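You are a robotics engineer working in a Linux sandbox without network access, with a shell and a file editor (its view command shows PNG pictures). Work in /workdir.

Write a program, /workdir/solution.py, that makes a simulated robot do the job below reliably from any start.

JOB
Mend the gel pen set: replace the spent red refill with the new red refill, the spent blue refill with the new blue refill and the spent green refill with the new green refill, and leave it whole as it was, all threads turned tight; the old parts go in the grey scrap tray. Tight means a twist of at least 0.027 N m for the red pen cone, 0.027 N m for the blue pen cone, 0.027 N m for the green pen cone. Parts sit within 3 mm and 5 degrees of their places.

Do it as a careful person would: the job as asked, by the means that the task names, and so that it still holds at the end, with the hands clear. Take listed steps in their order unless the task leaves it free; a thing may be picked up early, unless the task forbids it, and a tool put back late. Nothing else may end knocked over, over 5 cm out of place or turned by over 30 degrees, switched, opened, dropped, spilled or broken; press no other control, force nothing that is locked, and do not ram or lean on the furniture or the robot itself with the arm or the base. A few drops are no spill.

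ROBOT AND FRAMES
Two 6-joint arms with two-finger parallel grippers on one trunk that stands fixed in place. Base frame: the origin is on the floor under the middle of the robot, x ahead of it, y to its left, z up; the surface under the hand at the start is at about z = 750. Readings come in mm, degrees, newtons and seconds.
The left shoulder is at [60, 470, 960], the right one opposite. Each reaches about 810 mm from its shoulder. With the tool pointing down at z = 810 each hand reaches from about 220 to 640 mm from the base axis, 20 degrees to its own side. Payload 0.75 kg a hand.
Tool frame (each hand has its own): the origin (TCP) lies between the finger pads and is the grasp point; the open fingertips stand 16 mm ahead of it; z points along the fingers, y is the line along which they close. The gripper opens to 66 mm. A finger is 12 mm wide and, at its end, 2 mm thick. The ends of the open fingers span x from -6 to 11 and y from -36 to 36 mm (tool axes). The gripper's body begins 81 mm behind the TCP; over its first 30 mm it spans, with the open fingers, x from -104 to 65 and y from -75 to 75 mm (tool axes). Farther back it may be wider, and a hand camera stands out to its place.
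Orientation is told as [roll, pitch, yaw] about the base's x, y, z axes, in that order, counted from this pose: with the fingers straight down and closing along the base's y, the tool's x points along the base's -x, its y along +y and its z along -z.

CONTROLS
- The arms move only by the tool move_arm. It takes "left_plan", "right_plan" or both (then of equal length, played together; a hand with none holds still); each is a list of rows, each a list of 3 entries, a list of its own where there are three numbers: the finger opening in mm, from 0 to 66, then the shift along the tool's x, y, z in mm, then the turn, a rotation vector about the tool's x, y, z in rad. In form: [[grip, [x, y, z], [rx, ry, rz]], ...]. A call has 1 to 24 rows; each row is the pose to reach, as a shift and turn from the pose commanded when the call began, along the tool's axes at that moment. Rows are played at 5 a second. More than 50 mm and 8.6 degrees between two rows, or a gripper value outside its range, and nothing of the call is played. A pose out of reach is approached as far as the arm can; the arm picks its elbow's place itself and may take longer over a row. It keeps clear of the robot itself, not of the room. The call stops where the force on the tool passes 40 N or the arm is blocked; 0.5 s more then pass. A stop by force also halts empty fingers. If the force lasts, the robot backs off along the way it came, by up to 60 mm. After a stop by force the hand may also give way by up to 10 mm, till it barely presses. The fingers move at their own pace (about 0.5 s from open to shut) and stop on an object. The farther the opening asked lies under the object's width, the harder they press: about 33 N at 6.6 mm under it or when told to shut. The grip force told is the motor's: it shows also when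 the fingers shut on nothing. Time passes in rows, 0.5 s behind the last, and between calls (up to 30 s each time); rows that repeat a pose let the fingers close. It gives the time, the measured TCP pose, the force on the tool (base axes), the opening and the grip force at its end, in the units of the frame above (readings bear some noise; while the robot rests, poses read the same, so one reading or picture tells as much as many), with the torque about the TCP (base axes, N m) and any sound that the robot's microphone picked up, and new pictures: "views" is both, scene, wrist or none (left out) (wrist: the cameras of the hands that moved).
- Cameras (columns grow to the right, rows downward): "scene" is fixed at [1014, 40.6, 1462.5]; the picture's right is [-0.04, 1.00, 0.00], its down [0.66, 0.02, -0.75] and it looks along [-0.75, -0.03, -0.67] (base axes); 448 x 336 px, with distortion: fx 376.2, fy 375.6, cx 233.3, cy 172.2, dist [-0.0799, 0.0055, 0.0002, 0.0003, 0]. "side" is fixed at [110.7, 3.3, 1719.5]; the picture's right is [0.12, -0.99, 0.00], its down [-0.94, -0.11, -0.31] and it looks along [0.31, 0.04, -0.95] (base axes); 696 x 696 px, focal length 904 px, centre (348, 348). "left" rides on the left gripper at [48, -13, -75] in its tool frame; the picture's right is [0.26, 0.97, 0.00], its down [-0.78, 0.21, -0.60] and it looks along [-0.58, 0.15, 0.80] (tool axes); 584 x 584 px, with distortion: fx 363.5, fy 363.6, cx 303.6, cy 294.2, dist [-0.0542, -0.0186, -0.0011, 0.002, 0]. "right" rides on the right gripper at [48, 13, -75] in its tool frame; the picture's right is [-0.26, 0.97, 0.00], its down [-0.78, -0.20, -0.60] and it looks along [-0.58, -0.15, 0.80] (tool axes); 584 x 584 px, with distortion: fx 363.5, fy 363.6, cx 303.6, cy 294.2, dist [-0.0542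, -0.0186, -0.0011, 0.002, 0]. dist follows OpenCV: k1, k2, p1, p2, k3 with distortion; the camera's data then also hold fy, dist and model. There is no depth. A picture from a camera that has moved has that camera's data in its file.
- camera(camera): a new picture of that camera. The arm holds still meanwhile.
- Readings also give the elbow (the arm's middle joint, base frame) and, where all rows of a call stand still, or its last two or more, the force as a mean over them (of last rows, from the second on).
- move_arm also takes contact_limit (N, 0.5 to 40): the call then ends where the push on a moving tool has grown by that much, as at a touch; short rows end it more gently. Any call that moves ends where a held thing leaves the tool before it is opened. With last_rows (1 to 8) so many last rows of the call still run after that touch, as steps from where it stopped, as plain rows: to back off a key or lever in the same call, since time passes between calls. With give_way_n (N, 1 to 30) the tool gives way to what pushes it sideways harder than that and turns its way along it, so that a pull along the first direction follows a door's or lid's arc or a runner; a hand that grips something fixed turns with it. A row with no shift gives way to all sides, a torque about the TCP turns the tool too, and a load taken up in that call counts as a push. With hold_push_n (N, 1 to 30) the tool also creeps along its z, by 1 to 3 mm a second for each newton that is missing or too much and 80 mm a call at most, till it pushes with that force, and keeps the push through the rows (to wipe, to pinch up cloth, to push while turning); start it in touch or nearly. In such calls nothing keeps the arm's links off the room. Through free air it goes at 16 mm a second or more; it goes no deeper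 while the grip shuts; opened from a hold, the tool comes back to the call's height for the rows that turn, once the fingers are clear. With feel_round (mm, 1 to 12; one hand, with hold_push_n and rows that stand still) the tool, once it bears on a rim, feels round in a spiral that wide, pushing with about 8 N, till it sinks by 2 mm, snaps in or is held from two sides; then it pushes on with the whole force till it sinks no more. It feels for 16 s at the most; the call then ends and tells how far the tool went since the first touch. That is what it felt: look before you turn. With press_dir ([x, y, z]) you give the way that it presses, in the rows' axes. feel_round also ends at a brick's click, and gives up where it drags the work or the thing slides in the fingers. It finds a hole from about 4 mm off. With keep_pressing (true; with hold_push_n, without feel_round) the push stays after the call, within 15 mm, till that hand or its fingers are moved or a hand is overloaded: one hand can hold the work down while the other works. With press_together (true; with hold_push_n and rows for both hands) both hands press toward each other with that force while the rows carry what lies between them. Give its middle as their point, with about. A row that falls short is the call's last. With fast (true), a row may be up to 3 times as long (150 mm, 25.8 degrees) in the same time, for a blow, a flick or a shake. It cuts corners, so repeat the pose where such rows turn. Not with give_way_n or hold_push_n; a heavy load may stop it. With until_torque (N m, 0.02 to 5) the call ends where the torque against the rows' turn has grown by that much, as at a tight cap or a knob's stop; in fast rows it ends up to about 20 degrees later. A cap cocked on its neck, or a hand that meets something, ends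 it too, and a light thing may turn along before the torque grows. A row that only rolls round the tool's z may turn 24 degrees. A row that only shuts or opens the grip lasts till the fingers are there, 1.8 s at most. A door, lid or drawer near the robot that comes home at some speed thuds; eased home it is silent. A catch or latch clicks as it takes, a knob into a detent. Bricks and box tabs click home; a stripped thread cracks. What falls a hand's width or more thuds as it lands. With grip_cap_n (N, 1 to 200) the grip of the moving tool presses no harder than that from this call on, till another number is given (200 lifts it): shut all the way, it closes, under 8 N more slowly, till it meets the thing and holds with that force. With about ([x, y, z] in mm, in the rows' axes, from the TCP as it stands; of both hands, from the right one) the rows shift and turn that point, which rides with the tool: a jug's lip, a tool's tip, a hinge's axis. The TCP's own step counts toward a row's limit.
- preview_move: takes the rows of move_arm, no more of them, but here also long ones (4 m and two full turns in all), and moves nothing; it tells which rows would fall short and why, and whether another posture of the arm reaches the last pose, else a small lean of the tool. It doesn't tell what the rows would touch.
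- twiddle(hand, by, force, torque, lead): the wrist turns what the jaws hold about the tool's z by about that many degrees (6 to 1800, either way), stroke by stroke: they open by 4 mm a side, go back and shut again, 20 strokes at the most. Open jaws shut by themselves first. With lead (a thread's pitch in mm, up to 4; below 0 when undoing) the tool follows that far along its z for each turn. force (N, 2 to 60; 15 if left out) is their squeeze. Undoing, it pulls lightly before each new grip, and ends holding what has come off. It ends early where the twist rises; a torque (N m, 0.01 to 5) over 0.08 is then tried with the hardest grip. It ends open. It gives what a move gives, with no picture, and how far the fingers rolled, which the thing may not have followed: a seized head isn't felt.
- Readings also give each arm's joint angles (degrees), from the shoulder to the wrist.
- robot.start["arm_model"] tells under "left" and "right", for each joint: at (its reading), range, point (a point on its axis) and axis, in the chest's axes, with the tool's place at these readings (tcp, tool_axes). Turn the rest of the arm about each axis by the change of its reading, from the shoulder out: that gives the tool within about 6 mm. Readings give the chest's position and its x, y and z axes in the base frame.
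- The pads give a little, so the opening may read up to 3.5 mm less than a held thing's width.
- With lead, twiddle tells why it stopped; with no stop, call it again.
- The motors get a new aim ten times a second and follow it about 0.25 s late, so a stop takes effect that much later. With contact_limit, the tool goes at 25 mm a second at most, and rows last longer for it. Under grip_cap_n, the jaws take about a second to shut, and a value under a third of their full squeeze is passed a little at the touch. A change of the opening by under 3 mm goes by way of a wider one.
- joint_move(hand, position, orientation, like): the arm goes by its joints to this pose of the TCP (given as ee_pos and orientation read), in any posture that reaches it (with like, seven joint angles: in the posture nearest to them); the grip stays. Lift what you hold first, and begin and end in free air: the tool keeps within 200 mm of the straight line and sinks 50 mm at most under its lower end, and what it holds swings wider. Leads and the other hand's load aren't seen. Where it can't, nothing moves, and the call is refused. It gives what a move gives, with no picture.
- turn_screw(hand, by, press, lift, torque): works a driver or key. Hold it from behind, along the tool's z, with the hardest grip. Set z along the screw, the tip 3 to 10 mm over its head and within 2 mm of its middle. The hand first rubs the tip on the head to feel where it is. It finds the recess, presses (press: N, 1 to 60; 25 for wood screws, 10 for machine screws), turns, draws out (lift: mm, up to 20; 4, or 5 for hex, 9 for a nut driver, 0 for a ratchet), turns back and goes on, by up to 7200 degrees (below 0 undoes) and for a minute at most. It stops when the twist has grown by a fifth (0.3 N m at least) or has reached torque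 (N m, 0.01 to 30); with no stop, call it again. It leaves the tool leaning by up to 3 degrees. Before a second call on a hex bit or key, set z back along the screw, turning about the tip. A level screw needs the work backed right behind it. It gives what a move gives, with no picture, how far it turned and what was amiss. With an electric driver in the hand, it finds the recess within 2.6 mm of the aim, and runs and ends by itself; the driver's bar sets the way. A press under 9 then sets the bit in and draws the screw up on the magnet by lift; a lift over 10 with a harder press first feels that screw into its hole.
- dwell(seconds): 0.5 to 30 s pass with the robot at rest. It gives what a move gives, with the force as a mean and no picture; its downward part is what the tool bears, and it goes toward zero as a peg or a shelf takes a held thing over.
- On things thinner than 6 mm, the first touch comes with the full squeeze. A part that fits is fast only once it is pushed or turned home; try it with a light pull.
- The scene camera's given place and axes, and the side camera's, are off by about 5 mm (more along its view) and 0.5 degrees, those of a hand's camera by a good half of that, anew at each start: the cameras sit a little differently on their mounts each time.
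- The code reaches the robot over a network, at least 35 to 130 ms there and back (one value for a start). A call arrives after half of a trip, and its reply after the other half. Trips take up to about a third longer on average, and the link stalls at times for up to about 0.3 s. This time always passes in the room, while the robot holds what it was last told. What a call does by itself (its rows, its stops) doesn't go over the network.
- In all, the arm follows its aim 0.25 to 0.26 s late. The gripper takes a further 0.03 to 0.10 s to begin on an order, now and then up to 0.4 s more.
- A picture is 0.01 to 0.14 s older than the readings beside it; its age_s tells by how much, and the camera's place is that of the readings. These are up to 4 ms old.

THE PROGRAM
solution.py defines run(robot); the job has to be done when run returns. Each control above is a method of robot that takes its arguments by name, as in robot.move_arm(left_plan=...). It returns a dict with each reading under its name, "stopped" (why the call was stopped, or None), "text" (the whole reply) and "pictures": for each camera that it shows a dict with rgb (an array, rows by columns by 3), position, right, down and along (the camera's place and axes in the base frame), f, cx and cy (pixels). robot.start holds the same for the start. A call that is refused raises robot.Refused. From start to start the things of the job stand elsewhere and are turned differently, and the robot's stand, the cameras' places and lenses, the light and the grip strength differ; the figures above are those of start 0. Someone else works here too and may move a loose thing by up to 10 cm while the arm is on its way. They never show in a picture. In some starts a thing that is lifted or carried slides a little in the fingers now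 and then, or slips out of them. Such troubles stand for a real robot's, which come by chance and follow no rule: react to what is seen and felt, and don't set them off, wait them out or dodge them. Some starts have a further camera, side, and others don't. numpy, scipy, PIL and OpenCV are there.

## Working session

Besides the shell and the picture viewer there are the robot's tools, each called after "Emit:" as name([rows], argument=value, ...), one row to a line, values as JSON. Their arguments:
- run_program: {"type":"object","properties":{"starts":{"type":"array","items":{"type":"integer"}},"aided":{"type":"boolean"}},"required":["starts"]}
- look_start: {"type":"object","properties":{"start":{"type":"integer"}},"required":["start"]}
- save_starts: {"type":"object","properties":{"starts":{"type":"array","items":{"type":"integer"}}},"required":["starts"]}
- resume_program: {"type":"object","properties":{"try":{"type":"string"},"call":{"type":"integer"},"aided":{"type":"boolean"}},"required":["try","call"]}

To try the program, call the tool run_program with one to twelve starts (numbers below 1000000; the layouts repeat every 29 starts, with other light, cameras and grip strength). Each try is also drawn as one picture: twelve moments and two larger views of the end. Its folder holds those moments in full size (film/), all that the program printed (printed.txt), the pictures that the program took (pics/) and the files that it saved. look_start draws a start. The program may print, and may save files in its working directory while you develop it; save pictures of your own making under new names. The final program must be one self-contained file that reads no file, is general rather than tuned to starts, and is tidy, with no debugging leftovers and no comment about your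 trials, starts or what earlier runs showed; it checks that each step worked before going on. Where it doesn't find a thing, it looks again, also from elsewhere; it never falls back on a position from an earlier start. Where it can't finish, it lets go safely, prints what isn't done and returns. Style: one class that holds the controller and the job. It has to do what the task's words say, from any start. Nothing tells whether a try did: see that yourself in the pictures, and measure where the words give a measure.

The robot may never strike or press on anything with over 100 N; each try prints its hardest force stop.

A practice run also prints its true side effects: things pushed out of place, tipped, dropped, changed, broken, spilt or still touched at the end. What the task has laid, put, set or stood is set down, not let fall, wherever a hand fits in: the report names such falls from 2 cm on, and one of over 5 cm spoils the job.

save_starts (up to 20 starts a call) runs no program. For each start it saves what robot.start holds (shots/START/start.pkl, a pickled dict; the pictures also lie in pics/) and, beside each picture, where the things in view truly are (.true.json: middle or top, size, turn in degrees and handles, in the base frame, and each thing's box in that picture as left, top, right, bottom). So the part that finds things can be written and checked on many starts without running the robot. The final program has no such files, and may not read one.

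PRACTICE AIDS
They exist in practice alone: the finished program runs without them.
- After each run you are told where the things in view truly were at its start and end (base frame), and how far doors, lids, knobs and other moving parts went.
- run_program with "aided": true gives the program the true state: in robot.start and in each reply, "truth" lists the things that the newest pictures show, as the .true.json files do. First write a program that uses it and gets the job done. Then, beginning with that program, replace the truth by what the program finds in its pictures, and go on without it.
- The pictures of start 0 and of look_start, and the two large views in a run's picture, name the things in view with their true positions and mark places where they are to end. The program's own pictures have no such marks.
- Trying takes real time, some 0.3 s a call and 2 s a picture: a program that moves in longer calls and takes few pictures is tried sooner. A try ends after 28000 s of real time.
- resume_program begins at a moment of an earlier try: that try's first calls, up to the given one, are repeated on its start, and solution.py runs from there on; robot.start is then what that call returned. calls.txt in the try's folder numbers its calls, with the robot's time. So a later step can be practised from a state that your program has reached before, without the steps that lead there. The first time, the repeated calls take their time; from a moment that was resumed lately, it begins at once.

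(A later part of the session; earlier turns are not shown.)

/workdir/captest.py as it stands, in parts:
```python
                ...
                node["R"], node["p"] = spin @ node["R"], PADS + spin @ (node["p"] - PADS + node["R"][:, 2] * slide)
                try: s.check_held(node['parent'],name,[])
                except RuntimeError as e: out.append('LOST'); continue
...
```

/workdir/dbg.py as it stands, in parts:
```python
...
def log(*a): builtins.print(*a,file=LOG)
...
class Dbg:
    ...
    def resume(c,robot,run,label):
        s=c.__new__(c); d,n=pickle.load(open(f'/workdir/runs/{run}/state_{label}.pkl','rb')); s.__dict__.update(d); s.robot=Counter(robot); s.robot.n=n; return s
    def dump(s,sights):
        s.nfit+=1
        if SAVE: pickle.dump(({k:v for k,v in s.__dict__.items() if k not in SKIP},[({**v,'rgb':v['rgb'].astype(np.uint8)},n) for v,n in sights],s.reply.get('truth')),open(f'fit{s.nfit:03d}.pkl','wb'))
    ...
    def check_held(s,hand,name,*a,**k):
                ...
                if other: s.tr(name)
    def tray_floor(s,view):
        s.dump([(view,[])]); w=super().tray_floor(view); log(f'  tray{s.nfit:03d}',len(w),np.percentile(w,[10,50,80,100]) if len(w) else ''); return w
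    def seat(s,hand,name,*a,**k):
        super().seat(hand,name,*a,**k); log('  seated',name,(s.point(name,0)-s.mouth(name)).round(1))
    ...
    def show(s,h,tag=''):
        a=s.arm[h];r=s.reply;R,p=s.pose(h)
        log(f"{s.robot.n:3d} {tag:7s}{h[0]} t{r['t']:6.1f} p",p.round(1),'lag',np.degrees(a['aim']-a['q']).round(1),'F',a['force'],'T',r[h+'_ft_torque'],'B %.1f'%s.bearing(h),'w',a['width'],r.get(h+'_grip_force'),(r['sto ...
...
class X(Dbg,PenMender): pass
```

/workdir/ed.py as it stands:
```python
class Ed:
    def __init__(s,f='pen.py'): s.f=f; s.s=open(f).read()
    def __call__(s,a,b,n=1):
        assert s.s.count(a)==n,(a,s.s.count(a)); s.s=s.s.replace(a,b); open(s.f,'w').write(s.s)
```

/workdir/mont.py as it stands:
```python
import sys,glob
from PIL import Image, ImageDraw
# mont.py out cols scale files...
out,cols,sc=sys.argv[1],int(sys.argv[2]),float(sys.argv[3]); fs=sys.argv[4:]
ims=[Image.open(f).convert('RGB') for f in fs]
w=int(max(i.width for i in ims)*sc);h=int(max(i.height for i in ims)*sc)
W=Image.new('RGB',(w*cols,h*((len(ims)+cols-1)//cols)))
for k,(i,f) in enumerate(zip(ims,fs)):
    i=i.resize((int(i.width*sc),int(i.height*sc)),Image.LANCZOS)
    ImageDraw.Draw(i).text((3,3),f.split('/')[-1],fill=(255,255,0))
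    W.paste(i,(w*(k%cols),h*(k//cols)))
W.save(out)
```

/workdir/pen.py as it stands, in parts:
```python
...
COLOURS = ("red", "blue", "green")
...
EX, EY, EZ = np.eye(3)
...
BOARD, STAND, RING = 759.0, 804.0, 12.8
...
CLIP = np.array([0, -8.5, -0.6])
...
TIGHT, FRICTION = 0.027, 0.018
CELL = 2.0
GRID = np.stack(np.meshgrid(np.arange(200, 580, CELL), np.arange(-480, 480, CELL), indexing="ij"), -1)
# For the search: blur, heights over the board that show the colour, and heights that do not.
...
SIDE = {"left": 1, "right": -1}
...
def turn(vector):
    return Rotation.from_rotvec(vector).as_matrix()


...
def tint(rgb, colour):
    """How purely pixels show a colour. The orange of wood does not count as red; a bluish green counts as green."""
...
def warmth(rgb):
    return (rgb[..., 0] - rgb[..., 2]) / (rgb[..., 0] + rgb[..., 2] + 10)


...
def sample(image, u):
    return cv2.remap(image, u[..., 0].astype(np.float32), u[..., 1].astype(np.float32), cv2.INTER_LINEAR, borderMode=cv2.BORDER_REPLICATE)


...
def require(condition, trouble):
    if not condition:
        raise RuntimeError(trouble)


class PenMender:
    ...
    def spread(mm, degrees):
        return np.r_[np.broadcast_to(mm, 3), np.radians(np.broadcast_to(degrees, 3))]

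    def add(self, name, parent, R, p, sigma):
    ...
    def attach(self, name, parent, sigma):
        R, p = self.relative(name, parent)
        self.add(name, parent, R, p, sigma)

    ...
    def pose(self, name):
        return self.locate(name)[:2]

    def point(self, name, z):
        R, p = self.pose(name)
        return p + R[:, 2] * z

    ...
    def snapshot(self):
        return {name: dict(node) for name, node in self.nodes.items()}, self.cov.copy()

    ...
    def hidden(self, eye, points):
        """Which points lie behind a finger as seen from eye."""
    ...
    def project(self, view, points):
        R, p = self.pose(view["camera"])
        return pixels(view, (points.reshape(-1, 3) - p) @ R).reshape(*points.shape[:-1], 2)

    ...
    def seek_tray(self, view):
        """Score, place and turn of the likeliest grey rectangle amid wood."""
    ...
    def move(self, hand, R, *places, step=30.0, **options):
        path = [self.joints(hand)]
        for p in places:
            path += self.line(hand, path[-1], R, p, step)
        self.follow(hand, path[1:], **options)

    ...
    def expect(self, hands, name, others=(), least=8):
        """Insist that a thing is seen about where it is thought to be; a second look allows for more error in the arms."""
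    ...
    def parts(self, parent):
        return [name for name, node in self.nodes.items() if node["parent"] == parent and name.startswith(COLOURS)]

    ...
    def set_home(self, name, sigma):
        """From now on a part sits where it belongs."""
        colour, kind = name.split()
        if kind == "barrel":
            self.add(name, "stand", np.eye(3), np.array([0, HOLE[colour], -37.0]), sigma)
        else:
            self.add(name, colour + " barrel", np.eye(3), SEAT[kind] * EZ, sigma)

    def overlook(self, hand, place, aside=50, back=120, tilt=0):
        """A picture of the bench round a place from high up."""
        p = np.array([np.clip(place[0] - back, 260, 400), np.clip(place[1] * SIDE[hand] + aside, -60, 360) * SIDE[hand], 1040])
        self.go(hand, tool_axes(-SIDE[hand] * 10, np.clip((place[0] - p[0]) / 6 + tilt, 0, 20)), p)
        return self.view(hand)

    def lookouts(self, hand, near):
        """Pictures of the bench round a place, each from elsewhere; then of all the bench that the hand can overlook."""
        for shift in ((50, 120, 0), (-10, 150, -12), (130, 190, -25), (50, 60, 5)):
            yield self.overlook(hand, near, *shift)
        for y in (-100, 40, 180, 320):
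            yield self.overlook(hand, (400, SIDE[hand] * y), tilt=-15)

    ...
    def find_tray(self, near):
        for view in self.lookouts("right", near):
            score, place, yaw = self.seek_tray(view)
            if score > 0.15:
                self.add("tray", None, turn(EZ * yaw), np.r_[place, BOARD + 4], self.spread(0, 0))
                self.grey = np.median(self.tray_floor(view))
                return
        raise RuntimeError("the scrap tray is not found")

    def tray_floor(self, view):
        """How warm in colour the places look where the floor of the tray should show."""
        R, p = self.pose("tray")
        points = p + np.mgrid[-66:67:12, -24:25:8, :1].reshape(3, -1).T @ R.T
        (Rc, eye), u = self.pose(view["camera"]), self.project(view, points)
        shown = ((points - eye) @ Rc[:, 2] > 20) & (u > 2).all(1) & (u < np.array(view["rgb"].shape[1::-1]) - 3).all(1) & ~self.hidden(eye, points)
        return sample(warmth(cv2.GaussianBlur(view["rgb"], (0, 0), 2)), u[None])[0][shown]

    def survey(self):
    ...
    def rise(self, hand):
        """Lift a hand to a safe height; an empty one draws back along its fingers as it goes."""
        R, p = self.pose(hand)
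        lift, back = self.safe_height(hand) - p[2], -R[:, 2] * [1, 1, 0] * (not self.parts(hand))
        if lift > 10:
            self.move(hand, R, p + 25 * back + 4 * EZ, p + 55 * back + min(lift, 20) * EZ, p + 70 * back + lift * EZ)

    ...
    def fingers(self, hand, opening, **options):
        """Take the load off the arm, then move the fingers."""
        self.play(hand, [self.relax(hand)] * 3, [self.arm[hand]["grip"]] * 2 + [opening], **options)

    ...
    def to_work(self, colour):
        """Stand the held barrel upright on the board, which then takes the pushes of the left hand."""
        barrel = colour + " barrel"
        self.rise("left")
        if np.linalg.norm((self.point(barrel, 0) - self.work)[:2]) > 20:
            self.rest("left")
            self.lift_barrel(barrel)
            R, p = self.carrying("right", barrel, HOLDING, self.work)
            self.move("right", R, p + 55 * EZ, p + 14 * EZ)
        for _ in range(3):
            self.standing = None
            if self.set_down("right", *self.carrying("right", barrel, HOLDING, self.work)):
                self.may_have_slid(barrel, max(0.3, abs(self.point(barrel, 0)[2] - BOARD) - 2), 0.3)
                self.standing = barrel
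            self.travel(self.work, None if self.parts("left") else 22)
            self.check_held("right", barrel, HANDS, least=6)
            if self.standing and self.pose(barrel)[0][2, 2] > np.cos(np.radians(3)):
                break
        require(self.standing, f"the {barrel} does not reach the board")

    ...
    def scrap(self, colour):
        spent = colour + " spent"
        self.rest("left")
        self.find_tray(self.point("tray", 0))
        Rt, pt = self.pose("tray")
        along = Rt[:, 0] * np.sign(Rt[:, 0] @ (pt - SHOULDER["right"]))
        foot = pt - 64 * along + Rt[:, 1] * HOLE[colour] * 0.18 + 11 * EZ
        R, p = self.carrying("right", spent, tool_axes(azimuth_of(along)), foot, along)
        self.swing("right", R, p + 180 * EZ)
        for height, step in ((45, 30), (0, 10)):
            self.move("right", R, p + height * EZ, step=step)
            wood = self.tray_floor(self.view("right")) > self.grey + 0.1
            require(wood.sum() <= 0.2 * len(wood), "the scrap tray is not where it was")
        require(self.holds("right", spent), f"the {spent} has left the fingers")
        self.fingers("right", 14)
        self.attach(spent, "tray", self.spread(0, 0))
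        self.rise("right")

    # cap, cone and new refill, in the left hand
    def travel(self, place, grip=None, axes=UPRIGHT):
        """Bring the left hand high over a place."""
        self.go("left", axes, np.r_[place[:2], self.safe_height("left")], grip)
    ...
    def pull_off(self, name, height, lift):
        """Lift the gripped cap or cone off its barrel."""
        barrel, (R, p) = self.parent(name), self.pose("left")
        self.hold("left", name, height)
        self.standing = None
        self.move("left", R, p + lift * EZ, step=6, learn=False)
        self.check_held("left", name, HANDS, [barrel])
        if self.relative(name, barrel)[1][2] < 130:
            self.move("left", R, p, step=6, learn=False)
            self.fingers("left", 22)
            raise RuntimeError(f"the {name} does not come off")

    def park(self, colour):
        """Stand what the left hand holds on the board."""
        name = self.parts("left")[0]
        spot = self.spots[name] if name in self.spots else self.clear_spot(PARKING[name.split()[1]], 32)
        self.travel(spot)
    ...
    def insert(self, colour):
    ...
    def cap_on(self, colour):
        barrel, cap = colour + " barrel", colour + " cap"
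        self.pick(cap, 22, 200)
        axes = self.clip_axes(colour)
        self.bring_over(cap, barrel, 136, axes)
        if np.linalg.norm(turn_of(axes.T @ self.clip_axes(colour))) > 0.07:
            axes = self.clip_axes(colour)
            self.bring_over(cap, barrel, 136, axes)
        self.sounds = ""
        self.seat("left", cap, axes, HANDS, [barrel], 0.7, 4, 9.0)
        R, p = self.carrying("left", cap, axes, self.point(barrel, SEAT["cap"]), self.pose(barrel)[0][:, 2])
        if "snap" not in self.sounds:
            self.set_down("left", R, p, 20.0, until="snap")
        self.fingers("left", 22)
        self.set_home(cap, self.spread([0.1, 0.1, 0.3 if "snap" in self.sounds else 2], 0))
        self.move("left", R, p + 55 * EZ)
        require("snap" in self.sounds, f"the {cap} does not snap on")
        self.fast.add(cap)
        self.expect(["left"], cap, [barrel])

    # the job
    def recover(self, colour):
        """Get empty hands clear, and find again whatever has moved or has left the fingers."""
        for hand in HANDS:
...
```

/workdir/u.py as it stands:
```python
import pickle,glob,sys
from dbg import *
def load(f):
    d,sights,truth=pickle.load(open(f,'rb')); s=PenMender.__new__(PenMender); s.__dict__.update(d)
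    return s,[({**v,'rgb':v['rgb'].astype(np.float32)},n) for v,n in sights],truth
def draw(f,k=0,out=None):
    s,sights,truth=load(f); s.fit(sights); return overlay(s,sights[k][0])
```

```bash
cd /workdir && python3 - <<'E'
from ed import Ed
rep=Ed()
rep('''[np.r_[CLIP, EX, -EZ]] * 4 * with_end''','''[np.r_[CLIP, EX, -EZ]] * 8 * with_end''')
rep('''        """Insist that a part is still held, and find how it has slid or pivoted between the pads."""
''','''        """Insist that a part is still held, and find how it has slid or pivoted between the pads.

        A large slip has to explain the pictures clearly better; most of all for a cap whose clip merges with its pen."""
''')
rep('''        before, best = self.snapshot(), None
        for slide''','''        before, best, doubt = self.snapshot(), None, 0.35 if name.endswith("cap") and others else 0.1
        for slide''')
rep('''agree -= (5 + 0.1 * agree) *''','''agree -= (5 + doubt * agree) *''')
E
sed -i "s/try: s.check_held(node\['parent'\],name,\[\])/try: s.check_held(node['parent'],name,[],['x']*(len(sights)-1))/" captest.py
(python3 captest.py 035_start16[259] "[(0,0),(0,5),(0,-5),(0,10),(0,-10),(0,16),(3,0),(-3,0)]" | awk '{printf "%s %s %s %s %s %s", $1,$2,$3,$4,$5,$6; n=split($0,a,"|"); for(i=1;i<=n;i++){m=split(a[i],b," "); for(j=1;j<=m;j++) if(b[j]=="tilt") printf " | %5s %5s", b[j-2],b[j-1]}; print ""}') > /tmp/x/a.txt &
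python3 captest.py 034 "[(0,0)]" > /tmp/x/cap1.txt; wait; awk '$5==1' /tmp/x/a.txt; echo; awk '{p=$8<0?-$8:$8; if (p>1.5) print}' /tmp/x/cap1.txt; wc -l /tmp/x/cap1.txt
```

```text
t162 015 park r 1 [1] |  -0.4   1.1 |  -1.2   1.4 |   0.4   0.8 |  -2.0   1.7 |  -0.1   1.0 |  -3.2   2.2 |   0.2   0.9 |  -0.8   1.2
t162 074 cap_on r 1 [0] |  -0.4   0.4 |  -0.9   0.6 |   0.0   0.2 |  -1.5   0.9 |  -0.3   0.3 |  -2.3   1.3 |   0.4   0.1 |  -1.3   0.6
t162 092 park b 1 [0] |  -0.3   0.7 |  -0.5   0.8 |  -0.1   0.5 |  -0.3   0.6 |   0.1  -6.6 |  -0.4   0.7 |   0.2   0.5 |  -0.7   0.8
t162 241 park g 1 [1] |  -0.3   1.2 |  -0.3   1.2 |  -0.1   0.9 |  -0.2   1.1 |   0.1  -7.1 |  -0.4   1.2 |   0.2   1.0 |  -0.7   1.3
t162 294 cap_on g 1 [0] |   0.2   0.3 |  -0.2   0.4 |  -0.8   0.5 |   0.2   9.1 |   0.9  -7.7 |   0.1   0.3 |   1.1  -0.0 |  -0.6   0.5
t165 015 park r 1 [1] |   0.1   0.3 |  -0.1   0.5 |   0.3   0.1 |   0.3   0.2 |   0.3   0.2 |  -0.1   0.3 |   0.6   0.1 |  -0.4   0.4
t165 071 cap_on r 1 [0] |   0.4   0.6 |  -0.2   0.9 |   0.9   0.4 |  -0.6   1.2 |   0.5  -7.5 |   0.2   0.7 |   1.1   0.4 |  -0.5   0.9
t165 122 park b 1 [1] |   0.3   0.8 |   0.2   4.3 |   0.5   0.6 |   0.4   0.7 |   0.3   0.8 |   0.2   0.9 |   0.7   0.7 |  -0.2   1.0
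t165 175 cap_on b 1 [0] |   0.3   0.6 |   0.4   4.6 |   0.7   0.4 |   0.5   0.5 |   0.4   0.5 |   0.2   0.7 |   0.9   0.4 |  -0.4   0.9
t165 194 park g 1 [0] |   0.1   0.8 |   0.1   4.6 |   0.2  -3.5 |   0.1   0.7 |   0.2  -7.4 |   0.0   0.8 |   0.5   0.6 |  -0.4   0.9
t165 245 cap_on g 1 [0] |   0.5   0.4 |   1.6   0.1 |   2.1  -0.2 |   0.7   0.3 |   0.8  -8.1 |   0.4   0.5 |   1.3   0.1 |  -0.3   0.7
t169 015 park r 1 [0] |   0.2   0.5 |   0.0   0.6 |   0.4   0.3 |  -0.6   0.8 |   0.3  -6.8 |   0.2   0.5 |   0.7   0.3 |  -0.1   0.6
t169 072 cap_on r 1 [0] |  -0.1   0.1 |  -0.5   0.3 |   0.3  -0.1 |  -1.0   0.6 |   0.4  -7.1 |  -0.6   0.4 |   0.6  -0.1 |  -0.7   0.3
t169 094 park b 1 [0] |  -0.1   0.2 |  -0.1   4.0 |   0.2   0.0 |  -1.6   0.9 |   0.2  -7.0 |  -0.1   0.3 |   0.3   0.1 |  -0.5   0.3
t169 148 cap_on b 1 [0] |   0.7   0.4 |   0.3   0.7 |   1.1   0.1 |   1.0   0.3 |   1.0  -7.4 |   0.7   0.4 |   1.4   0.2 |   0.1   0.6
t169 168 park g 1 [0] |  -0.0   0.1 |   0.0   4.4 |   0.2  -0.1 |   0.1  -0.0 |   0.3  -7.5 |  -0.1   0.1 |   0.4  -0.0 |  -0.4   0.2
t169 219 cap_on g 1 [0] |   0.1   0.1 |  -0.3   0.4 |   0.6  -0.1 |   0.8  -0.0 |   0.3   0.1 |   0.0   0.2 |   0.9  -0.1 |  -0.6   0.3

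t124 170 cap_on  b 2 [2]   1.9   2.4 tilt  1.4 23/24
t124 173 cap_on  b 2 [2]   3.7   2.0 tilt  0.6 19/24
t125 165 park    g 1 [2]  -0.1   2.1 tilt  1.7 31/32
t145 096 park    b 1 [1]   1.5   1.8 tilt  1.8 23/23
149 /tmp/x/cap1.txt
```

```bash
cd /workdir && diff pen_035.py pen.py | head -120; cat seektest.py | head -30
```

```text
25c25
< CLIP = -8.5 * EY
---
> CLIP = np.array([0, -8.5, -0.6])
176c176,181
< def find_edges(view, u, normal, colour, reach):
---
> def clip_outline(eye, with_end):
>     rows = sides(eye - CLIP, 6, 0.75, 24, 0.75, 5) + np.r_[CLIP, np.zeros(6)]
>     return np.vstack([rows] + [np.r_[CLIP, EX, -EZ]] * 8 * with_end)
> 
> 
> def find_edges(view, u, normal, colour, vivid, reach):
185c190
<         step = step * (level[:, 2:-20] > VIVID[colour])
---
>         step = step * (level[:, 2:-20] > vivid)
341c346
<         """(colour, samples) of the outline of a node, in its own frame, for a camera at eye."""
---
>         """(colour, least tint, samples) of the outline of a node, in its own frame, for a camera at eye."""
343c348
<             return [(None, finger_outline(self.arm[name]["width"]))]
---
>             return [(None, 0.0, finger_outline(self.arm[name]["width"]))]
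345,346c350,351
<             return [(c, rim(eye - y * EY, 0, RING, 0, 28) + np.r_[y * EY, np.zeros(6)]) for c, y in HOLE.items()]
<         (colour, kind), parent = name.split(), self.nodes[name]["parent"]
---
>             return [(c, VIVID[c], rim(eye - y * EY, 0, RING, 0, 28) + np.r_[y * EY, np.zeros(6)]) for c, y in HOLE.items()]
>         (colour, kind), parent, pale = name.split(), self.parent(name), []
361c366,368
<                 rows.append(sides(eye - CLIP, 6, 0.75, 24, 0.75, 5) + np.r_[CLIP, np.zeros(6)])
---
>                 R, p = self.pose(name)
>                 covered = self.overlaps(p + R @ eye, (p + R @ CLIP)[None], colour + " barrel", 132)[0]
>                 pale = [(colour, 0.5 * VIVID[colour], clip_outline(eye, not covered))]
364c371
<         return [(colour, np.vstack(rows))]
---
>         return [(colour, VIVID[colour], np.vstack(rows))] + pale
378,379c385,386
<     def overlaps(self, eye, points, barrel):
<         """Which points lie in front of or behind the rubber of a barrel as seen from eye."""
---
>     def overlaps(self, eye, points, barrel, top):
>         """Which points lie, as seen from eye, in front of or behind a barrel between the foot of its rubber and a height."""
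381c388
<         return np.min([np.linalg.norm(np.cross(ways, self.point(barrel, z) - eye), axis=1) for z in np.linspace(81, 110, 6)], 0) < 7
---
>         return np.min([np.linalg.norm(np.cross(ways, self.point(barrel, z) - eye), axis=1) for z in np.arange(top, 80, -5.8)], 0) < 7
387c394
<         for colour, samples in self.outline(name, R.T @ (pc - p)):
---
>         for colour, vivid, samples in self.outline(name, R.T @ (pc - p)):
395c402
<                 keep &= ~self.overlaps(pc, world, colour + " barrel")
---
>                 keep &= ~self.overlaps(pc, world, colour + " barrel", 110)
405c412
<             offset, found = find_edges(view, u, normal, colour, reach)
---
>             offset, found = find_edges(view, u, normal, colour, vivid, reach)
694c701,703
<         """Insist that a part is still held, and find how it has slid or pivoted between the pads."""
---
>         """Insist that a part is still held, and find how it has slid or pivoted between the pads.
> 
>         A large slip has to explain the pictures clearly better; most of all for a cap whose clip merges with its pen."""
700c709
<         before, best = self.snapshot(), None
---
>         before, best, doubt = self.snapshot(), None, 0.35 if name.endswith("cap") and others else 0.1
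708c717
<             agree -= (5 + 0.1 * agree) * bool(slide or pivot)
---
>             agree -= (5 + doubt * agree) * bool(slide or pivot)
from u import *
import re,pen_034
for d in sorted(glob.glob('runs/034*')):
    out=[]
    for n in range(1,8):
        s,sights,t=load(f'{d}/fit{n:03d}.pkl'); v,names=sights[0]
        if 'stand' in names:
            a=s.seek_stand(v); new=pen.tint; pen.tint=pen_034.tint; b=s.seek_stand(v); pen.tint=new
            out.append('stand %.2f/%.2f %s'%(a[0],b[0],a[1]-b[1]))
        if names==['green refill']:
            a=peak(s.seek_part(v,names[0])); new=pen.tint; pen.tint=pen_034.tint; b=peak(s.seek_part(v,names[0])); pen.tint=new
            out.append('refill %.2f/%.2f %s'%(a[0],b[0],a[1]-b[1]))
    print(d[-3:],*out)
class R: pass
o=[]
for d in sorted(glob.glob('shots/*')):
    r=R(); r.start=pickle.load(open(d+'/start.pkl','rb')); s=PenMender(r); v=s.view('scene',r.start)
    a=s.seek_stand(v); new=pen.tint; pen.tint=pen_034.tint; b=s.seek_stand(v); pen.tint=new; o.append('%.2f/%.2f:%d'%(a[0],b[0],np.abs(a[1]-b[1]).max()))
print(*o)
```

```bash
cd /workdir && python3 - <<'E'
import pickle
s=pickle.load(open('shots/0/start.pkl','rb'))
for j in s['arm_model']['right']['joints'] if isinstance(s['arm_model']['right'],dict) and 'joints' in s['arm_model']['right'] else [s['arm_model']['right']]: print(j)
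E
cat > /tmp/x/trayscore.py <<'E'
import sys; sys.path.insert(0,'/workdir')
from u import *
import re
for d in sorted(glob.glob('runs/035_*'))[int(sys.argv[1])::2]:
    out=[]
    for l in open(d+'/log.txt'):
        m=re.match(r'\s+tray(\d+) (\d+)',l)
        if m and int(m[2])>60:
            s,sights,truth=load(f'{d}/fit{m[1]}.pkl'); v=sights[0][0]
            sc,pl,yaw=s.seek_tray(v); t=[t for t in truth or [] if 'tray' in t['name']]
            w=s.tray_floor(v)
            out.append('%.2f %s %d f%.2f'%(sc,(pl-np.array(t[0]['top'][:2])).round() if t else pl,np.degrees(yaw),np.percentile(w,85)-np.median(w)))
    print(d[-3:],' | '.join(out),flush=True)
E
python3 /tmp/x/trayscore.py 0 & python3 /tmp/x/trayscore.py 1; wait
```

```text
{'at': [51.8, 15.29, 0.0, 74.46, 0.02, 91.2, 51.52], 'range': [[-175.0, 175.0], [-104.0, 70.0], [0.0, 0.0], [2.0, 178.0], [-175.0, 175.0], [-105.0, 126.0], [-175.0, 175.0]], 'point': [[60.0, -470.0, -48.1], [60.0, -470.0, 0.0], [60.0, -470.0, 0.0], [144.4, -362.7, 273.7], [268.1, -205.5, 274.6], [329.9, -126.9, 275.0], [328.8, -128.3, 170.3]], 'axis': [[0.0, 0.0, 1.0], [-0.7859, 0.6184, 0.0], [0.0, 0.0, 0.0], [-0.7859, 0.6184, 0.0], [0.6184, 0.7859, 0.0045], [-0.7859, 0.6184, 0.0003], [-0.0104, -0.0127, -0.9999]], 'slides': [False, False, False, False, False, False, False], 'tcp': [327.9, -129.5, 75.3], 'tool_axes': [[-0.9999, -0.0041, 0.0097], [-0.0042, 0.9999, -0.0127], [-0.0096, -0.0127, -0.9999]]}
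161 0.27 [6. 3.] 0 f0.00 | 0.23 [ 0. -7.] -3 f0.01 | 0.15 [-2. -7.] -3 f0.01 | 0.20 [ 0. -9.] 0 f0.02
160 0.30 [4. 3.] 84 f0.00 | 0.25 [ 4. -3.] 84 f0.00 | 0.27 [2. 1.] 81 f0.01 | 0.26 [ 2. -3.] 84 f0.01
163 0.30 [ 0. -1.] 0 f0.00 | 0.16 [-66.   3.] -3 f0.22 | 0.16 [-68.   3.] -9 f0.21 | 0.22 [-4.  3.] 0 f0.01
162 0.30 [8. 1.] 0 f0.00 | 0.22 [ 6. -3.] -3 f0.00 | 0.17 [10.  3.] -3 f0.01 | 0.20 [10. -7.] -3 f0.01
164 0.30 [6. 3.] 0 f0.00 | 0.20 [12. -1.] 0 f0.00 | 0.16 [-64.  -3.] 9 f0.23 | 0.19 [-64.  -1.] 6 f0.23
165 0.29 [6. 5.] 0 f0.00 | 0.17 [ 2. -3.] -3 f0.00 | 0.29 [4. 5.] 0 f0.01 | 0.23 [4. 1.] 0 f0.01
166 0.30 [ 2. -3.] 0 f0.00 | 0.19 [ 2. -3.] -3 f0.00 | 0.19 [ 8. -3.] 0 f0.01 | 0.22 [ 6. -7.] -3 f0.02
167 0.30 [6. 3.] 0 f0.00 | 0.26 [12.  7.] -3 f0.00 | 0.18 [10.  1.] 0 f0.01 | 0.27 [  8. -13.] 0 f0.02
169 0.29 [8. 3.] 0 f0.01 | 0.16 [-62.   3.] -6 f0.25 | 0.19 [ 6. -9.] 0 f0.01
168 0.29 [ 2. -3.] 0 f0.01 | 0.22 [-66.   1.] 0 f0.26 | 0.19 [-70.  -5.] 3 f0.25 | 0.22 [-70.  -3.] 0 f0.26
171 0.29 [8. 5.] 0 f0.00 | 0.22 [ 4. -1.] -3 f0.00 | 0.24 [ 4. -3.] -3 f0.00 | 0.17 [ 6. -5.] 3 f0.02
170 0.29 [-2. -1.] -3 f0.00 | 0.19 [ 2. -3.] -3 f0.00 | 0.24 [  2. -13.] 0 f0.01 | 0.25 [ 0. -9.] 0 f0.01
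```

```bash
cd /workdir && python3 - <<'E'
from ed import Ed
rep=Ed()
rep('''    def overlook(self, hand, place, aside=50, back=120, tilt=0):
        """A picture of the bench round a place from high up."""
        p = np.array([np.clip(place[0] - back, 260, 400), np.clip(place[1] * SIDE[hand] + aside, -60, 360) * SIDE[hand], 1040])''',
'''    def overlook(self, hand, place, aside=50, back=120, tilt=0, height=1040):
        """A picture of the bench round a place from high up."""
        p = np.array([np.clip(place[0] - back, 260, 400), np.clip(place[1] * SIDE[hand] + aside, -60, 360) * SIDE[hand], height])''')
rep('''    def lookouts(self, hand, near):
        """Pictures of the bench round a place, each from elsewhere; then of all the bench that the hand can overlook."""
        for shift in ((50, 120, 0), (-10, 150, -12), (130, 190, -25), (50, 60, 5)):''','''    def lookouts(self, hand, near, *first):
        """Pictures of the bench round a place, each from elsewhere; then of all the bench that the hand can overlook."""
        for shift in (*first, (50, 120, 0), (-10, 150, -12), (130, 190, -25), (50, 60, 5)):''')
rep('''        for view in self.lookouts("right", near):
            score, place, yaw = self.seek_tray(view)
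            if score > 0.15:
                self.add("tray", None, turn(EZ * yaw), np.r_[place, BOARD + 4], self.spread(0, 0))
                self.grey = np.median(self.tray_floor(view))
                return
        raise RuntimeError("the scrap tray is not found")

    def tray_floor(self, view):
        """How warm in colour the places look where the floor of the tray should show."""
        R, p = self.pose("tray")
        points = p + np.mgrid[-66:67:12, -24:25:8, :1].reshape(3, -1).T @ R.T
        (Rc, eye), u = self.pose(view["camera"]), self.project(view, points)
        shown = ((points - eye) @ Rc[:, 2] > 20) & (u > 2).all(1) & (u < np.array(view["rgb"].shape[1::-1]) - 3).all(1) & ~self.hidden(eye, points)
        return sample(warmth(cv2.GaussianBlur(view["rgb"], (0, 0), 2)), u[None])[0][shown]
''','''        """Find the tray, at first from so high that all of it shows beside shut fingers; return the view that shows it."""
        for view in self.lookouts("right", near, (60, 120, -11, 1120), (100, 70, -9, 1120), (60, 160, -10, 1120)):
            score, place, yaw = self.seek_tray(view)
            R, p = turn(EZ * yaw), np.r_[place, BOARD + 4]
            floor = warmth(self.tray_floor(view, R, p))
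            if score > 0.2 and len(floor) > 0.9 * len(FLOOR) and np.percentile(floor, 85) < np.median(floor) + 0.08:
                self.add("tray", None, R, p, self.spread(0, 0))
                self.grey = np.median(floor)
                return view
        raise RuntimeError("the scrap tray is not found")

    def tray_floor(self, view, R, p):
        """The colours that a view shows where the floor of a tray with this pose would be."""
        points = p + FLOOR @ R.T
        (Rc, eye), u = self.pose(view["camera"]), self.project(view, points)
        shown = ((points - eye) @ Rc[:, 2] > 20) & (u > 2).all(1) & (u < np.array(view["rgb"].shape[1::-1]) - 3).all(1) & ~self.hidden(eye, points)
        return sample(cv2.GaussianBlur(view["rgb"], (0, 0), 1), u[None])[0][shown]
''')
rep('''CELL = 2.0
''','''FLOOR = np.mgrid[-76:77:2, -32:33:2, :1].reshape(3, -1).T
CELL = 2.0
''')
rep('''            wood = self.tray_floor(self.view("right")) > self.grey + 0.1
''','''            wood = warmth(self.tray_floor(self.view("right"), Rt, pt)) > self.grey + 0.1
''')
E
cat > /tmp/x/trayfloor.py <<'E'
import sys; sys.path.insert(0,'/workdir')
from u import *
import re
for d in sorted(glob.glob('runs/035_*'))[int(sys.argv[1])::2]:
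    out=[]
    for l in open(d+'/log.txt'):
        m=re.match(r'\s+tray(\d+) (\d+)',l)
        if m:
            s,sights,truth=load(f'{d}/fit{m[1]}.pkl'); v=sights[0][0]
            rgb=s.tray_floor(v,*s.pose('tray')); w=warmth(rgb)
            if int(m[2])>60: out.append('\n   n%.2f f%.2f tints %s'%(len(w)/len(FLOOR),np.percentile(w,85)-np.median(w),np.array([tint(rgb,c).max() for c in COLOURS])))
            else: out.append('wood %.2f'%(w>s.grey+0.1).mean())
    print(d[-3:],' | '.join(out),flush=True)
E
python3 /tmp/x/trayfloor.py 0 > /tmp/x/a.txt & python3 /tmp/x/trayfloor.py 1; wait; cat /tmp/x/a.txt
```

```text
161 
   n1.00 f0.01 tints [0.   0.14 0.01] | 
   n0.99 f0.01 tints [0.   0.14 0.01] | wood 0.02 | wood 0.02 | 
   n1.00 f0.01 tints [0.41 0.14 0.01] | wood 0.02 | wood 0.02 | 
   n1.00 f0.02 tints [0.4  0.48 0.02] | wood 0.02 | wood 0.02
163 
   n1.00 f0.00 tints [0.   0.09 0.01] | 
   n1.00 f0.22 tints [0.   0.1  0.03] | wood 0.03 | wood 0.02 | 
   n1.00 f0.22 tints [0.5  0.1  0.02] | wood 0.02 | wood 0.01 | 
   n1.00 f0.01 tints [0.44 0.5  0.02] | wood 0.02 | wood 0.03
165 
   n1.00 f0.01 tints [0.  0.1 0. ] | 
   n0.94 f0.00 tints [0.   0.11 0.  ] | wood 0.02 | wood 0.01 | 
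   n1.00 f0.01 tints [0.53 0.1  0.01] | wood 0.02 | wood 0.01 | 
   n1.00 f0.01 tints [0.54 0.51 0.01] | wood 0.02 | wood 0.02
167 
   n1.00 f0.00 tints [0.   0.14 0.  ] | 
   n1.00 f0.00 tints [0.   0.14 0.  ] | wood 0.02 | wood 0.02 | 
   n1.00 f0.01 tints [0.45 0.15 0.  ] | wood 0.02 | wood 0.02 | 
   n1.00 f0.02 tints [0.37 0.52 0.02] | wood 0.03 | wood 0.03
169 
   n1.00 f0.01 tints [0.   0.07 0.03] | 
   n1.00 f0.24 tints [0.   0.08 0.03] | wood 0.02 | wood 0.01 | wood 0.00 | wood 0.01 | wood 0.00 | 
   n1.00 f0.01 tints [0.48 0.41 0.03] | wood 0.02 | wood 0.00
171 
   n1.00 f0.00 tints [0.   0.11 0.01] | 
   n1.00 f0.00 tints [0.   0.12 0.01] | wood 0.03 | wood 0.02 | 
   n1.00 f0.00 tints [0.44 0.11 0.01] | wood 0.03 | wood 0.02 | 
   n1.00 f0.01 tints [0.49 0.5  0.02] | wood 0.03 | wood 0.03
160 
   n1.00 f0.00 tints [0.   0.08 0.01] | 
   n1.00 f0.00 tints [0.   0.08 0.01] | wood 0.02 | wood 0.02 | 
   n1.00 f0.01 tints [0.57 0.08 0.02] | wood 0.02 | wood 0.02 | 
   n1.00 f0.01 tints [0.6  0.54 0.01] | wood 0.02 | wood 0.02
162 
   n1.00 f0.01 tints [0.   0.1  0.03] | 
   n1.00 f0.01 tints [0.   0.1  0.02] | wood 0.03 | wood 0.01 | 
   n1.00 f0.01 tints [0.38 0.1  0.03] | wood 0.02 | wood 0.02 | 
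   n1.00 f0.01 tints [0.49 0.5  0.37] | wood 0.01 | wood 0.02
164 
   n1.00 f0.00 tints [0.   0.14 0.  ] | 
   n1.00 f0.00 tints [0.   0.14 0.  ] | wood 0.02 | wood 0.02 | 
   n0.97 f0.22 tints [0.   0.15 0.01] | wood 0.01 | wood 0.00 | 
   n0.99 f0.22 tints [0.   0.51 0.01] | wood 0.00 | wood 0.01
166 
   n1.00 f0.00 tints [0.   0.17 0.  ] | 
   n0.95 f0.00 tints [0.   0.17 0.  ] | wood 0.03 | wood 0.02 | 
   n1.00 f0.01 tints [0.42 0.17 0.  ] | wood 0.02 | wood 0.03 | 
   n0.98 f0.01 tints [0.41 0.54 0.  ] | wood 0.03 | wood 0.03
168 
   n1.00 f0.01 tints [0.   0.12 0.  ] | 
   n1.00 f0.25 tints [0.   0.13 0.03] | wood 0.03 | wood 0.02 | 
   n0.99 f0.25 tints [0.44 0.13 0.02] | wood 0.01 | wood 0.00 | 
   n0.99 f0.25 tints [0.41 0.49 0.02] | wood 0.01 | wood 0.00
170 
   n1.00 f0.00 tints [0.   0.06 0.01] | 
   n1.00 f0.01 tints [0.   0.06 0.01] | wood 0.02 | wood 0.01 | 
   n1.00 f0.01 tints [0.51 0.07 0.02] | wood 0.01 | wood 0.01 | 
   n1.00 f0.01 tints [0.52 0.48 0.02] | wood 0.01 | wood 0.01
```

```bash
cd /workdir && python3 - <<'E'
from ed import Ed
rep=Ed()
rep('''        self.fingers("right", 14)
        self.attach(spent, "tray", self.spread(0, 0))
        self.rise("right")
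''','''        self.fingers("right", 14)
        self.attach(spent, None, self.spread(0, 0))
        view = self.find_tray(pt)
        tints = tint(self.tray_floor(view, *self.pose("tray")), colour)
        require(tints.max() > np.median(tints) + 0.15 and np.linalg.norm(self.point("tray", 0) - pt) < 25, f"the {spent} is not seen in the tray")
        self.attach(spent, "tray", self.spread(0, 0))
''')
rep('''        self.fingers("left", 22)
        self.set_home(cap, self.spread([0.1, 0.1, 0.3 if "snap" in self.sounds else 2], 0))
        self.move("left", R, p + 55 * EZ)
        require("snap" in self.sounds, f"the {cap} does not snap on")
        self.fast.add(cap)
        self.expect(["left"], cap, [barrel])
''','''        require("snap" in self.sounds, f"the {cap} does not snap on")
        self.fingers("left", 22)
        self.set_home(cap, self.spread([0.1, 0.1, 0.3], 0))
        self.fast.add(cap)
        self.move("left", R, p + 55 * EZ)
        self.expect(["left"], cap, [barrel])
''')
rep('''        self.standing = None
        view = self.overlook("left", self.point("stand", 0))
''','''        self.standing = None
        for name in self.parts("left"):
            self.check_held("left", name, ["left"])
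        view = self.overlook("left", self.point("stand", 0))
''')
rep=Ed('dbg.py')
rep('''    def tray_floor(s,view):
        s.dump([(view,[])]); w=super().tray_floor(view); log(f'  tray{s.nfit:03d}',len(w),np.percentile(w,[10,50,80,100]) if len(w) else ''); return w
''','''    def seek_tray(s,view):
        r=super().seek_tray(view); log('  seektray %.2f'%r[0],r[1],'%.0f'%np.degrees(r[2])); return r
    def tray_floor(s,view,R,p):
        s.dump([(view,[])]); c=super().tray_floor(view,R,p); w=warmth(c); log(f'  tray{s.nfit:03d}',len(w),*((np.percentile(w,[10,50,85,100]),np.array([tint(c,k).max()-np.median(tint(c,k)) for k in COLOURS])) if len(w) else ())); return c
''')
E
cat solution.py; python3 -c "import dbg"; grep -n "MARK" runs/035_start164/log.txt | sed -n 10p
```

```text
import sys; sys.path.insert(0,'/workdir')
from dbg import *
def run(robot):
    X(Counter(robot)).run()
219:MARK 10_draw_spent call 145
```

```bash
cd /workdir && cat > solution.py <<'E'
import sys; sys.path.insert(0,'/workdir')
from dbg import *
def run(robot):
    s=X.resume(robot,'035_start168','10_draw_spent')
    s.scrap('red')
E
grep -n "MARK 10" runs/035_start168/log.txt
```

```text
205:MARK 10_draw_spent call 138
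```

Emit:
resume_program(try="035_start168", call=138, aided=true)

```text
start 168: the program ran to its end; ended at 194 s after 13 calls; force stops 0; side effects: none; picture: runs/036_start168/film.png
truly, at the start (base frame, mm): red pen barrel middle [460.0, 100.0, 827.0], turned -90.0 degrees; new red refill middle [400.0, 200.0, 823.0], turned -90.0 degrees; blue pen barrel middle [460.0, 30.0, 827.0], turned -90.0 degrees; new blue refill middle [400.0, 300.0, 823.0], turned -90.0 degrees; green pen barrel middle [460.0, -40.0, 827.0], turned -90.0 degrees; new green refill middle [400.0, 250.0, 823.0], turned -90.0 degrees; red pen cone middle [460.0, 100.0, 890.0], turned -90.0 degrees; red pen cap middle [460.0, 99.0, 897.0], turned -90.0 degrees; blue pen cone middle [460.0, 30.0, 890.0], turned -90.0 degrees; blue pen cap middle [460.0, 29.0, 897.0], turned -90.0 degrees; green pen cone middle [460.0, -40.0, 890.0], turned -90.0 degrees; green pen cap middle [460.0, -41.0, 897.0], turned -90.0 degrees; spent red refill middle [460.0, 100.0, 839.0], turned -90.0 degrees; spent blue refill middle [460.0, 30.0, 839.0], turned -90.0 degrees; spent green refill middle [460.0, -40.0, 839.0], turned -90.0 degrees; grey scrap tray top [390.0, -205.0, 763.0], turned -90.0 degrees
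truly, at the end (base frame, mm): red pen barrel middle [460.0, 100.0, 827.0], turned -81.0 degrees; new red refill middle [400.0, 200.0, 823.0], turned -90.0 degrees; blue pen barrel middle [460.0, 30.0, 827.0], turned -90.0 degrees; new blue refill middle [400.0, 300.0, 823.0], turned -90.0 degrees; green pen barrel middle [460.0, -40.0, 827.0], turned -90.0 degrees; new green refill middle [400.0, 250.0, 823.0], turned -90.0 degrees; red pen cone middle [285.0, 175.0, 768.0], turned 105.0 degrees; red pen cap middle [286.0, 222.0, 777.0], turned -75.0 degrees; blue pen cone middle [460.0, 30.0, 890.0], turned -90.0 degrees; blue pen cap middle [460.0, 29.0, 897.0], turned -90.0 degrees; green pen cone middle [460.0, -40.0, 890.0], turned -90.0 degrees; green pen cap middle [460.0, -41.0, 897.0], turned -90.0 degrees; spent red refill middle [392.0, -191.0, 766.0], turned -90.0 degrees; spent blue refill middle [460.0, 30.0, 839.0], turned -90.0 degrees; spent green refill middle [460.0, -40.0, 839.0], turned -90.0 degrees; grey scrap tray top [390.0, -205.0, 763.0], turned -90.0 degrees
```

```bash
cd /workdir && cut -c1-130 runs/036_start168/log.txt; python3 mont.py m.png 4 0.7 $(ls runs/036_start168/pics/*_right.png | tail -4)
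```

```text
== scrap red
140 swing  l t 175.8 p [ 299.5  262.  1011.3] lag [-0.1 -0.6  0.   0.2  0.4 -0.1] F [ 2.5 -3.  -1.2] T [-0.2, -0.16, 0.0] B -1.0 w
141 swing  r t 180.3 p [ 268.3 -273.3 1124.1] lag [-0.   0.3 -0.3  0.2  0.3 -0.2] F [2.  3.3 0.6] T [0.13, -0.19, -0.04] B -0.8 w 
  seektray 0.30 [ 392. -206.] 0
  tray036 2541 [-0.11 -0.1  -0.1  -0.06] [0.   0.02 0.  ]
143 swing  r t 184.0 p [ 453.9 -193.4  954.3] lag [ 0.1  0.8 -1.6 -0.2  0.5  0.1] F [-8.4 -6.2 -1.1] T [-0.18, 0.17, -0.05] B -1.7
144 move   r t 185.7 p [ 458.2 -188.7  827.7] lag [ 0.2 -0.4  1.4 -0.5 -0.5  0.1] F [1.2 0.8 3.9] T [-0.14, 0.12, 0.07] B 3.9 w 2.
  tray037 1329 [-0.1  -0.09 -0.07  0.66] [0.73 0.03 0.03]
146 move   r t 187.5 p [ 453.1 -191.5  784.9] lag [-0.2 -0.   0.9 -0.5 -0.3  0.1] F [1.3 0.9 3.1] T [-0.17, 0.11, 0.05] B 3.3 w 2.
  tray038 1017 [-0.09 -0.07 -0.06  0.62] [0.74 0.04 0.03]
148 fingersr t 189.1 p [ 452.2 -192.   784.7] lag [-0.1 -0.7  0.6 -0.5 -0.3  0. ] F [-3.7 -2.7 -0.6] T [0.13, -0.18, -0.02] B -1.8
149 move   r t 191.1 p [ 462.6 -196.4  948.2] lag [ 0.2 -1.2 -0.9 -0.6  0.6  0.7] F [ 0.6  1.2 -6.3] T [0.16, -0.1, 0.01] B -5.9 w
150 swing  r t 194.0 p [ 270.7 -268.7 1126.1] lag [ 0.4 -0.2  0.2 -0.3  0.4  0.2] F [4.4 4.5 3.6] T [0.17, -0.04, 0.01] B 0.6 w 14
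  seektray 0.27 [ 390. -204.] -3
  tray039 2541 [-0.11 -0.1  -0.09  0.17] [0.28 0.02 0.  ]
  tray040 2541 [-0.11 -0.1  -0.09  0.17] [0.28 0.02 0.  ]
MARK 11_scrap call 151
```

View /workdir/m.png

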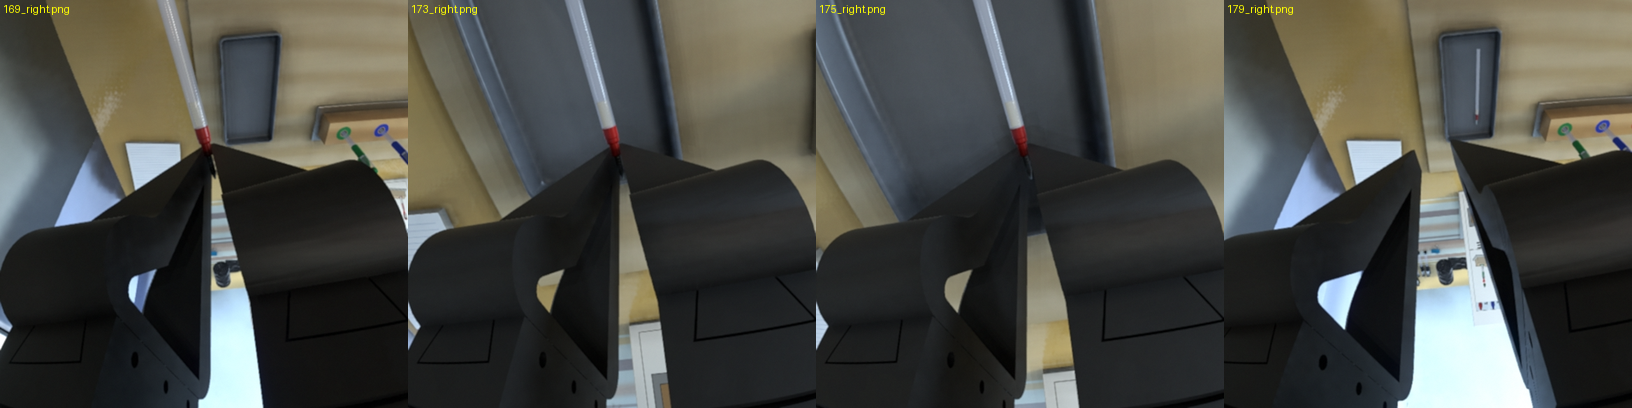

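```bash
cd /workdir && python3 - <<'E'
from ed import Ed
rep=Ed()
rep('''(60, 120, -11, 1120), (100, 70, -9, 1120), (60, 160, -10, 1120)''','''(60, 120, -9.5, 1120), (100, 70, -8, 1120), (60, 160, -10, 1120)''')
rep('''np.median(tints) + 0.15 and''','''np.median(tints) + 0.08 and''')
E
cp full.py solution.py; cp pen.py pen_037.py
```

```text
(no output)
```

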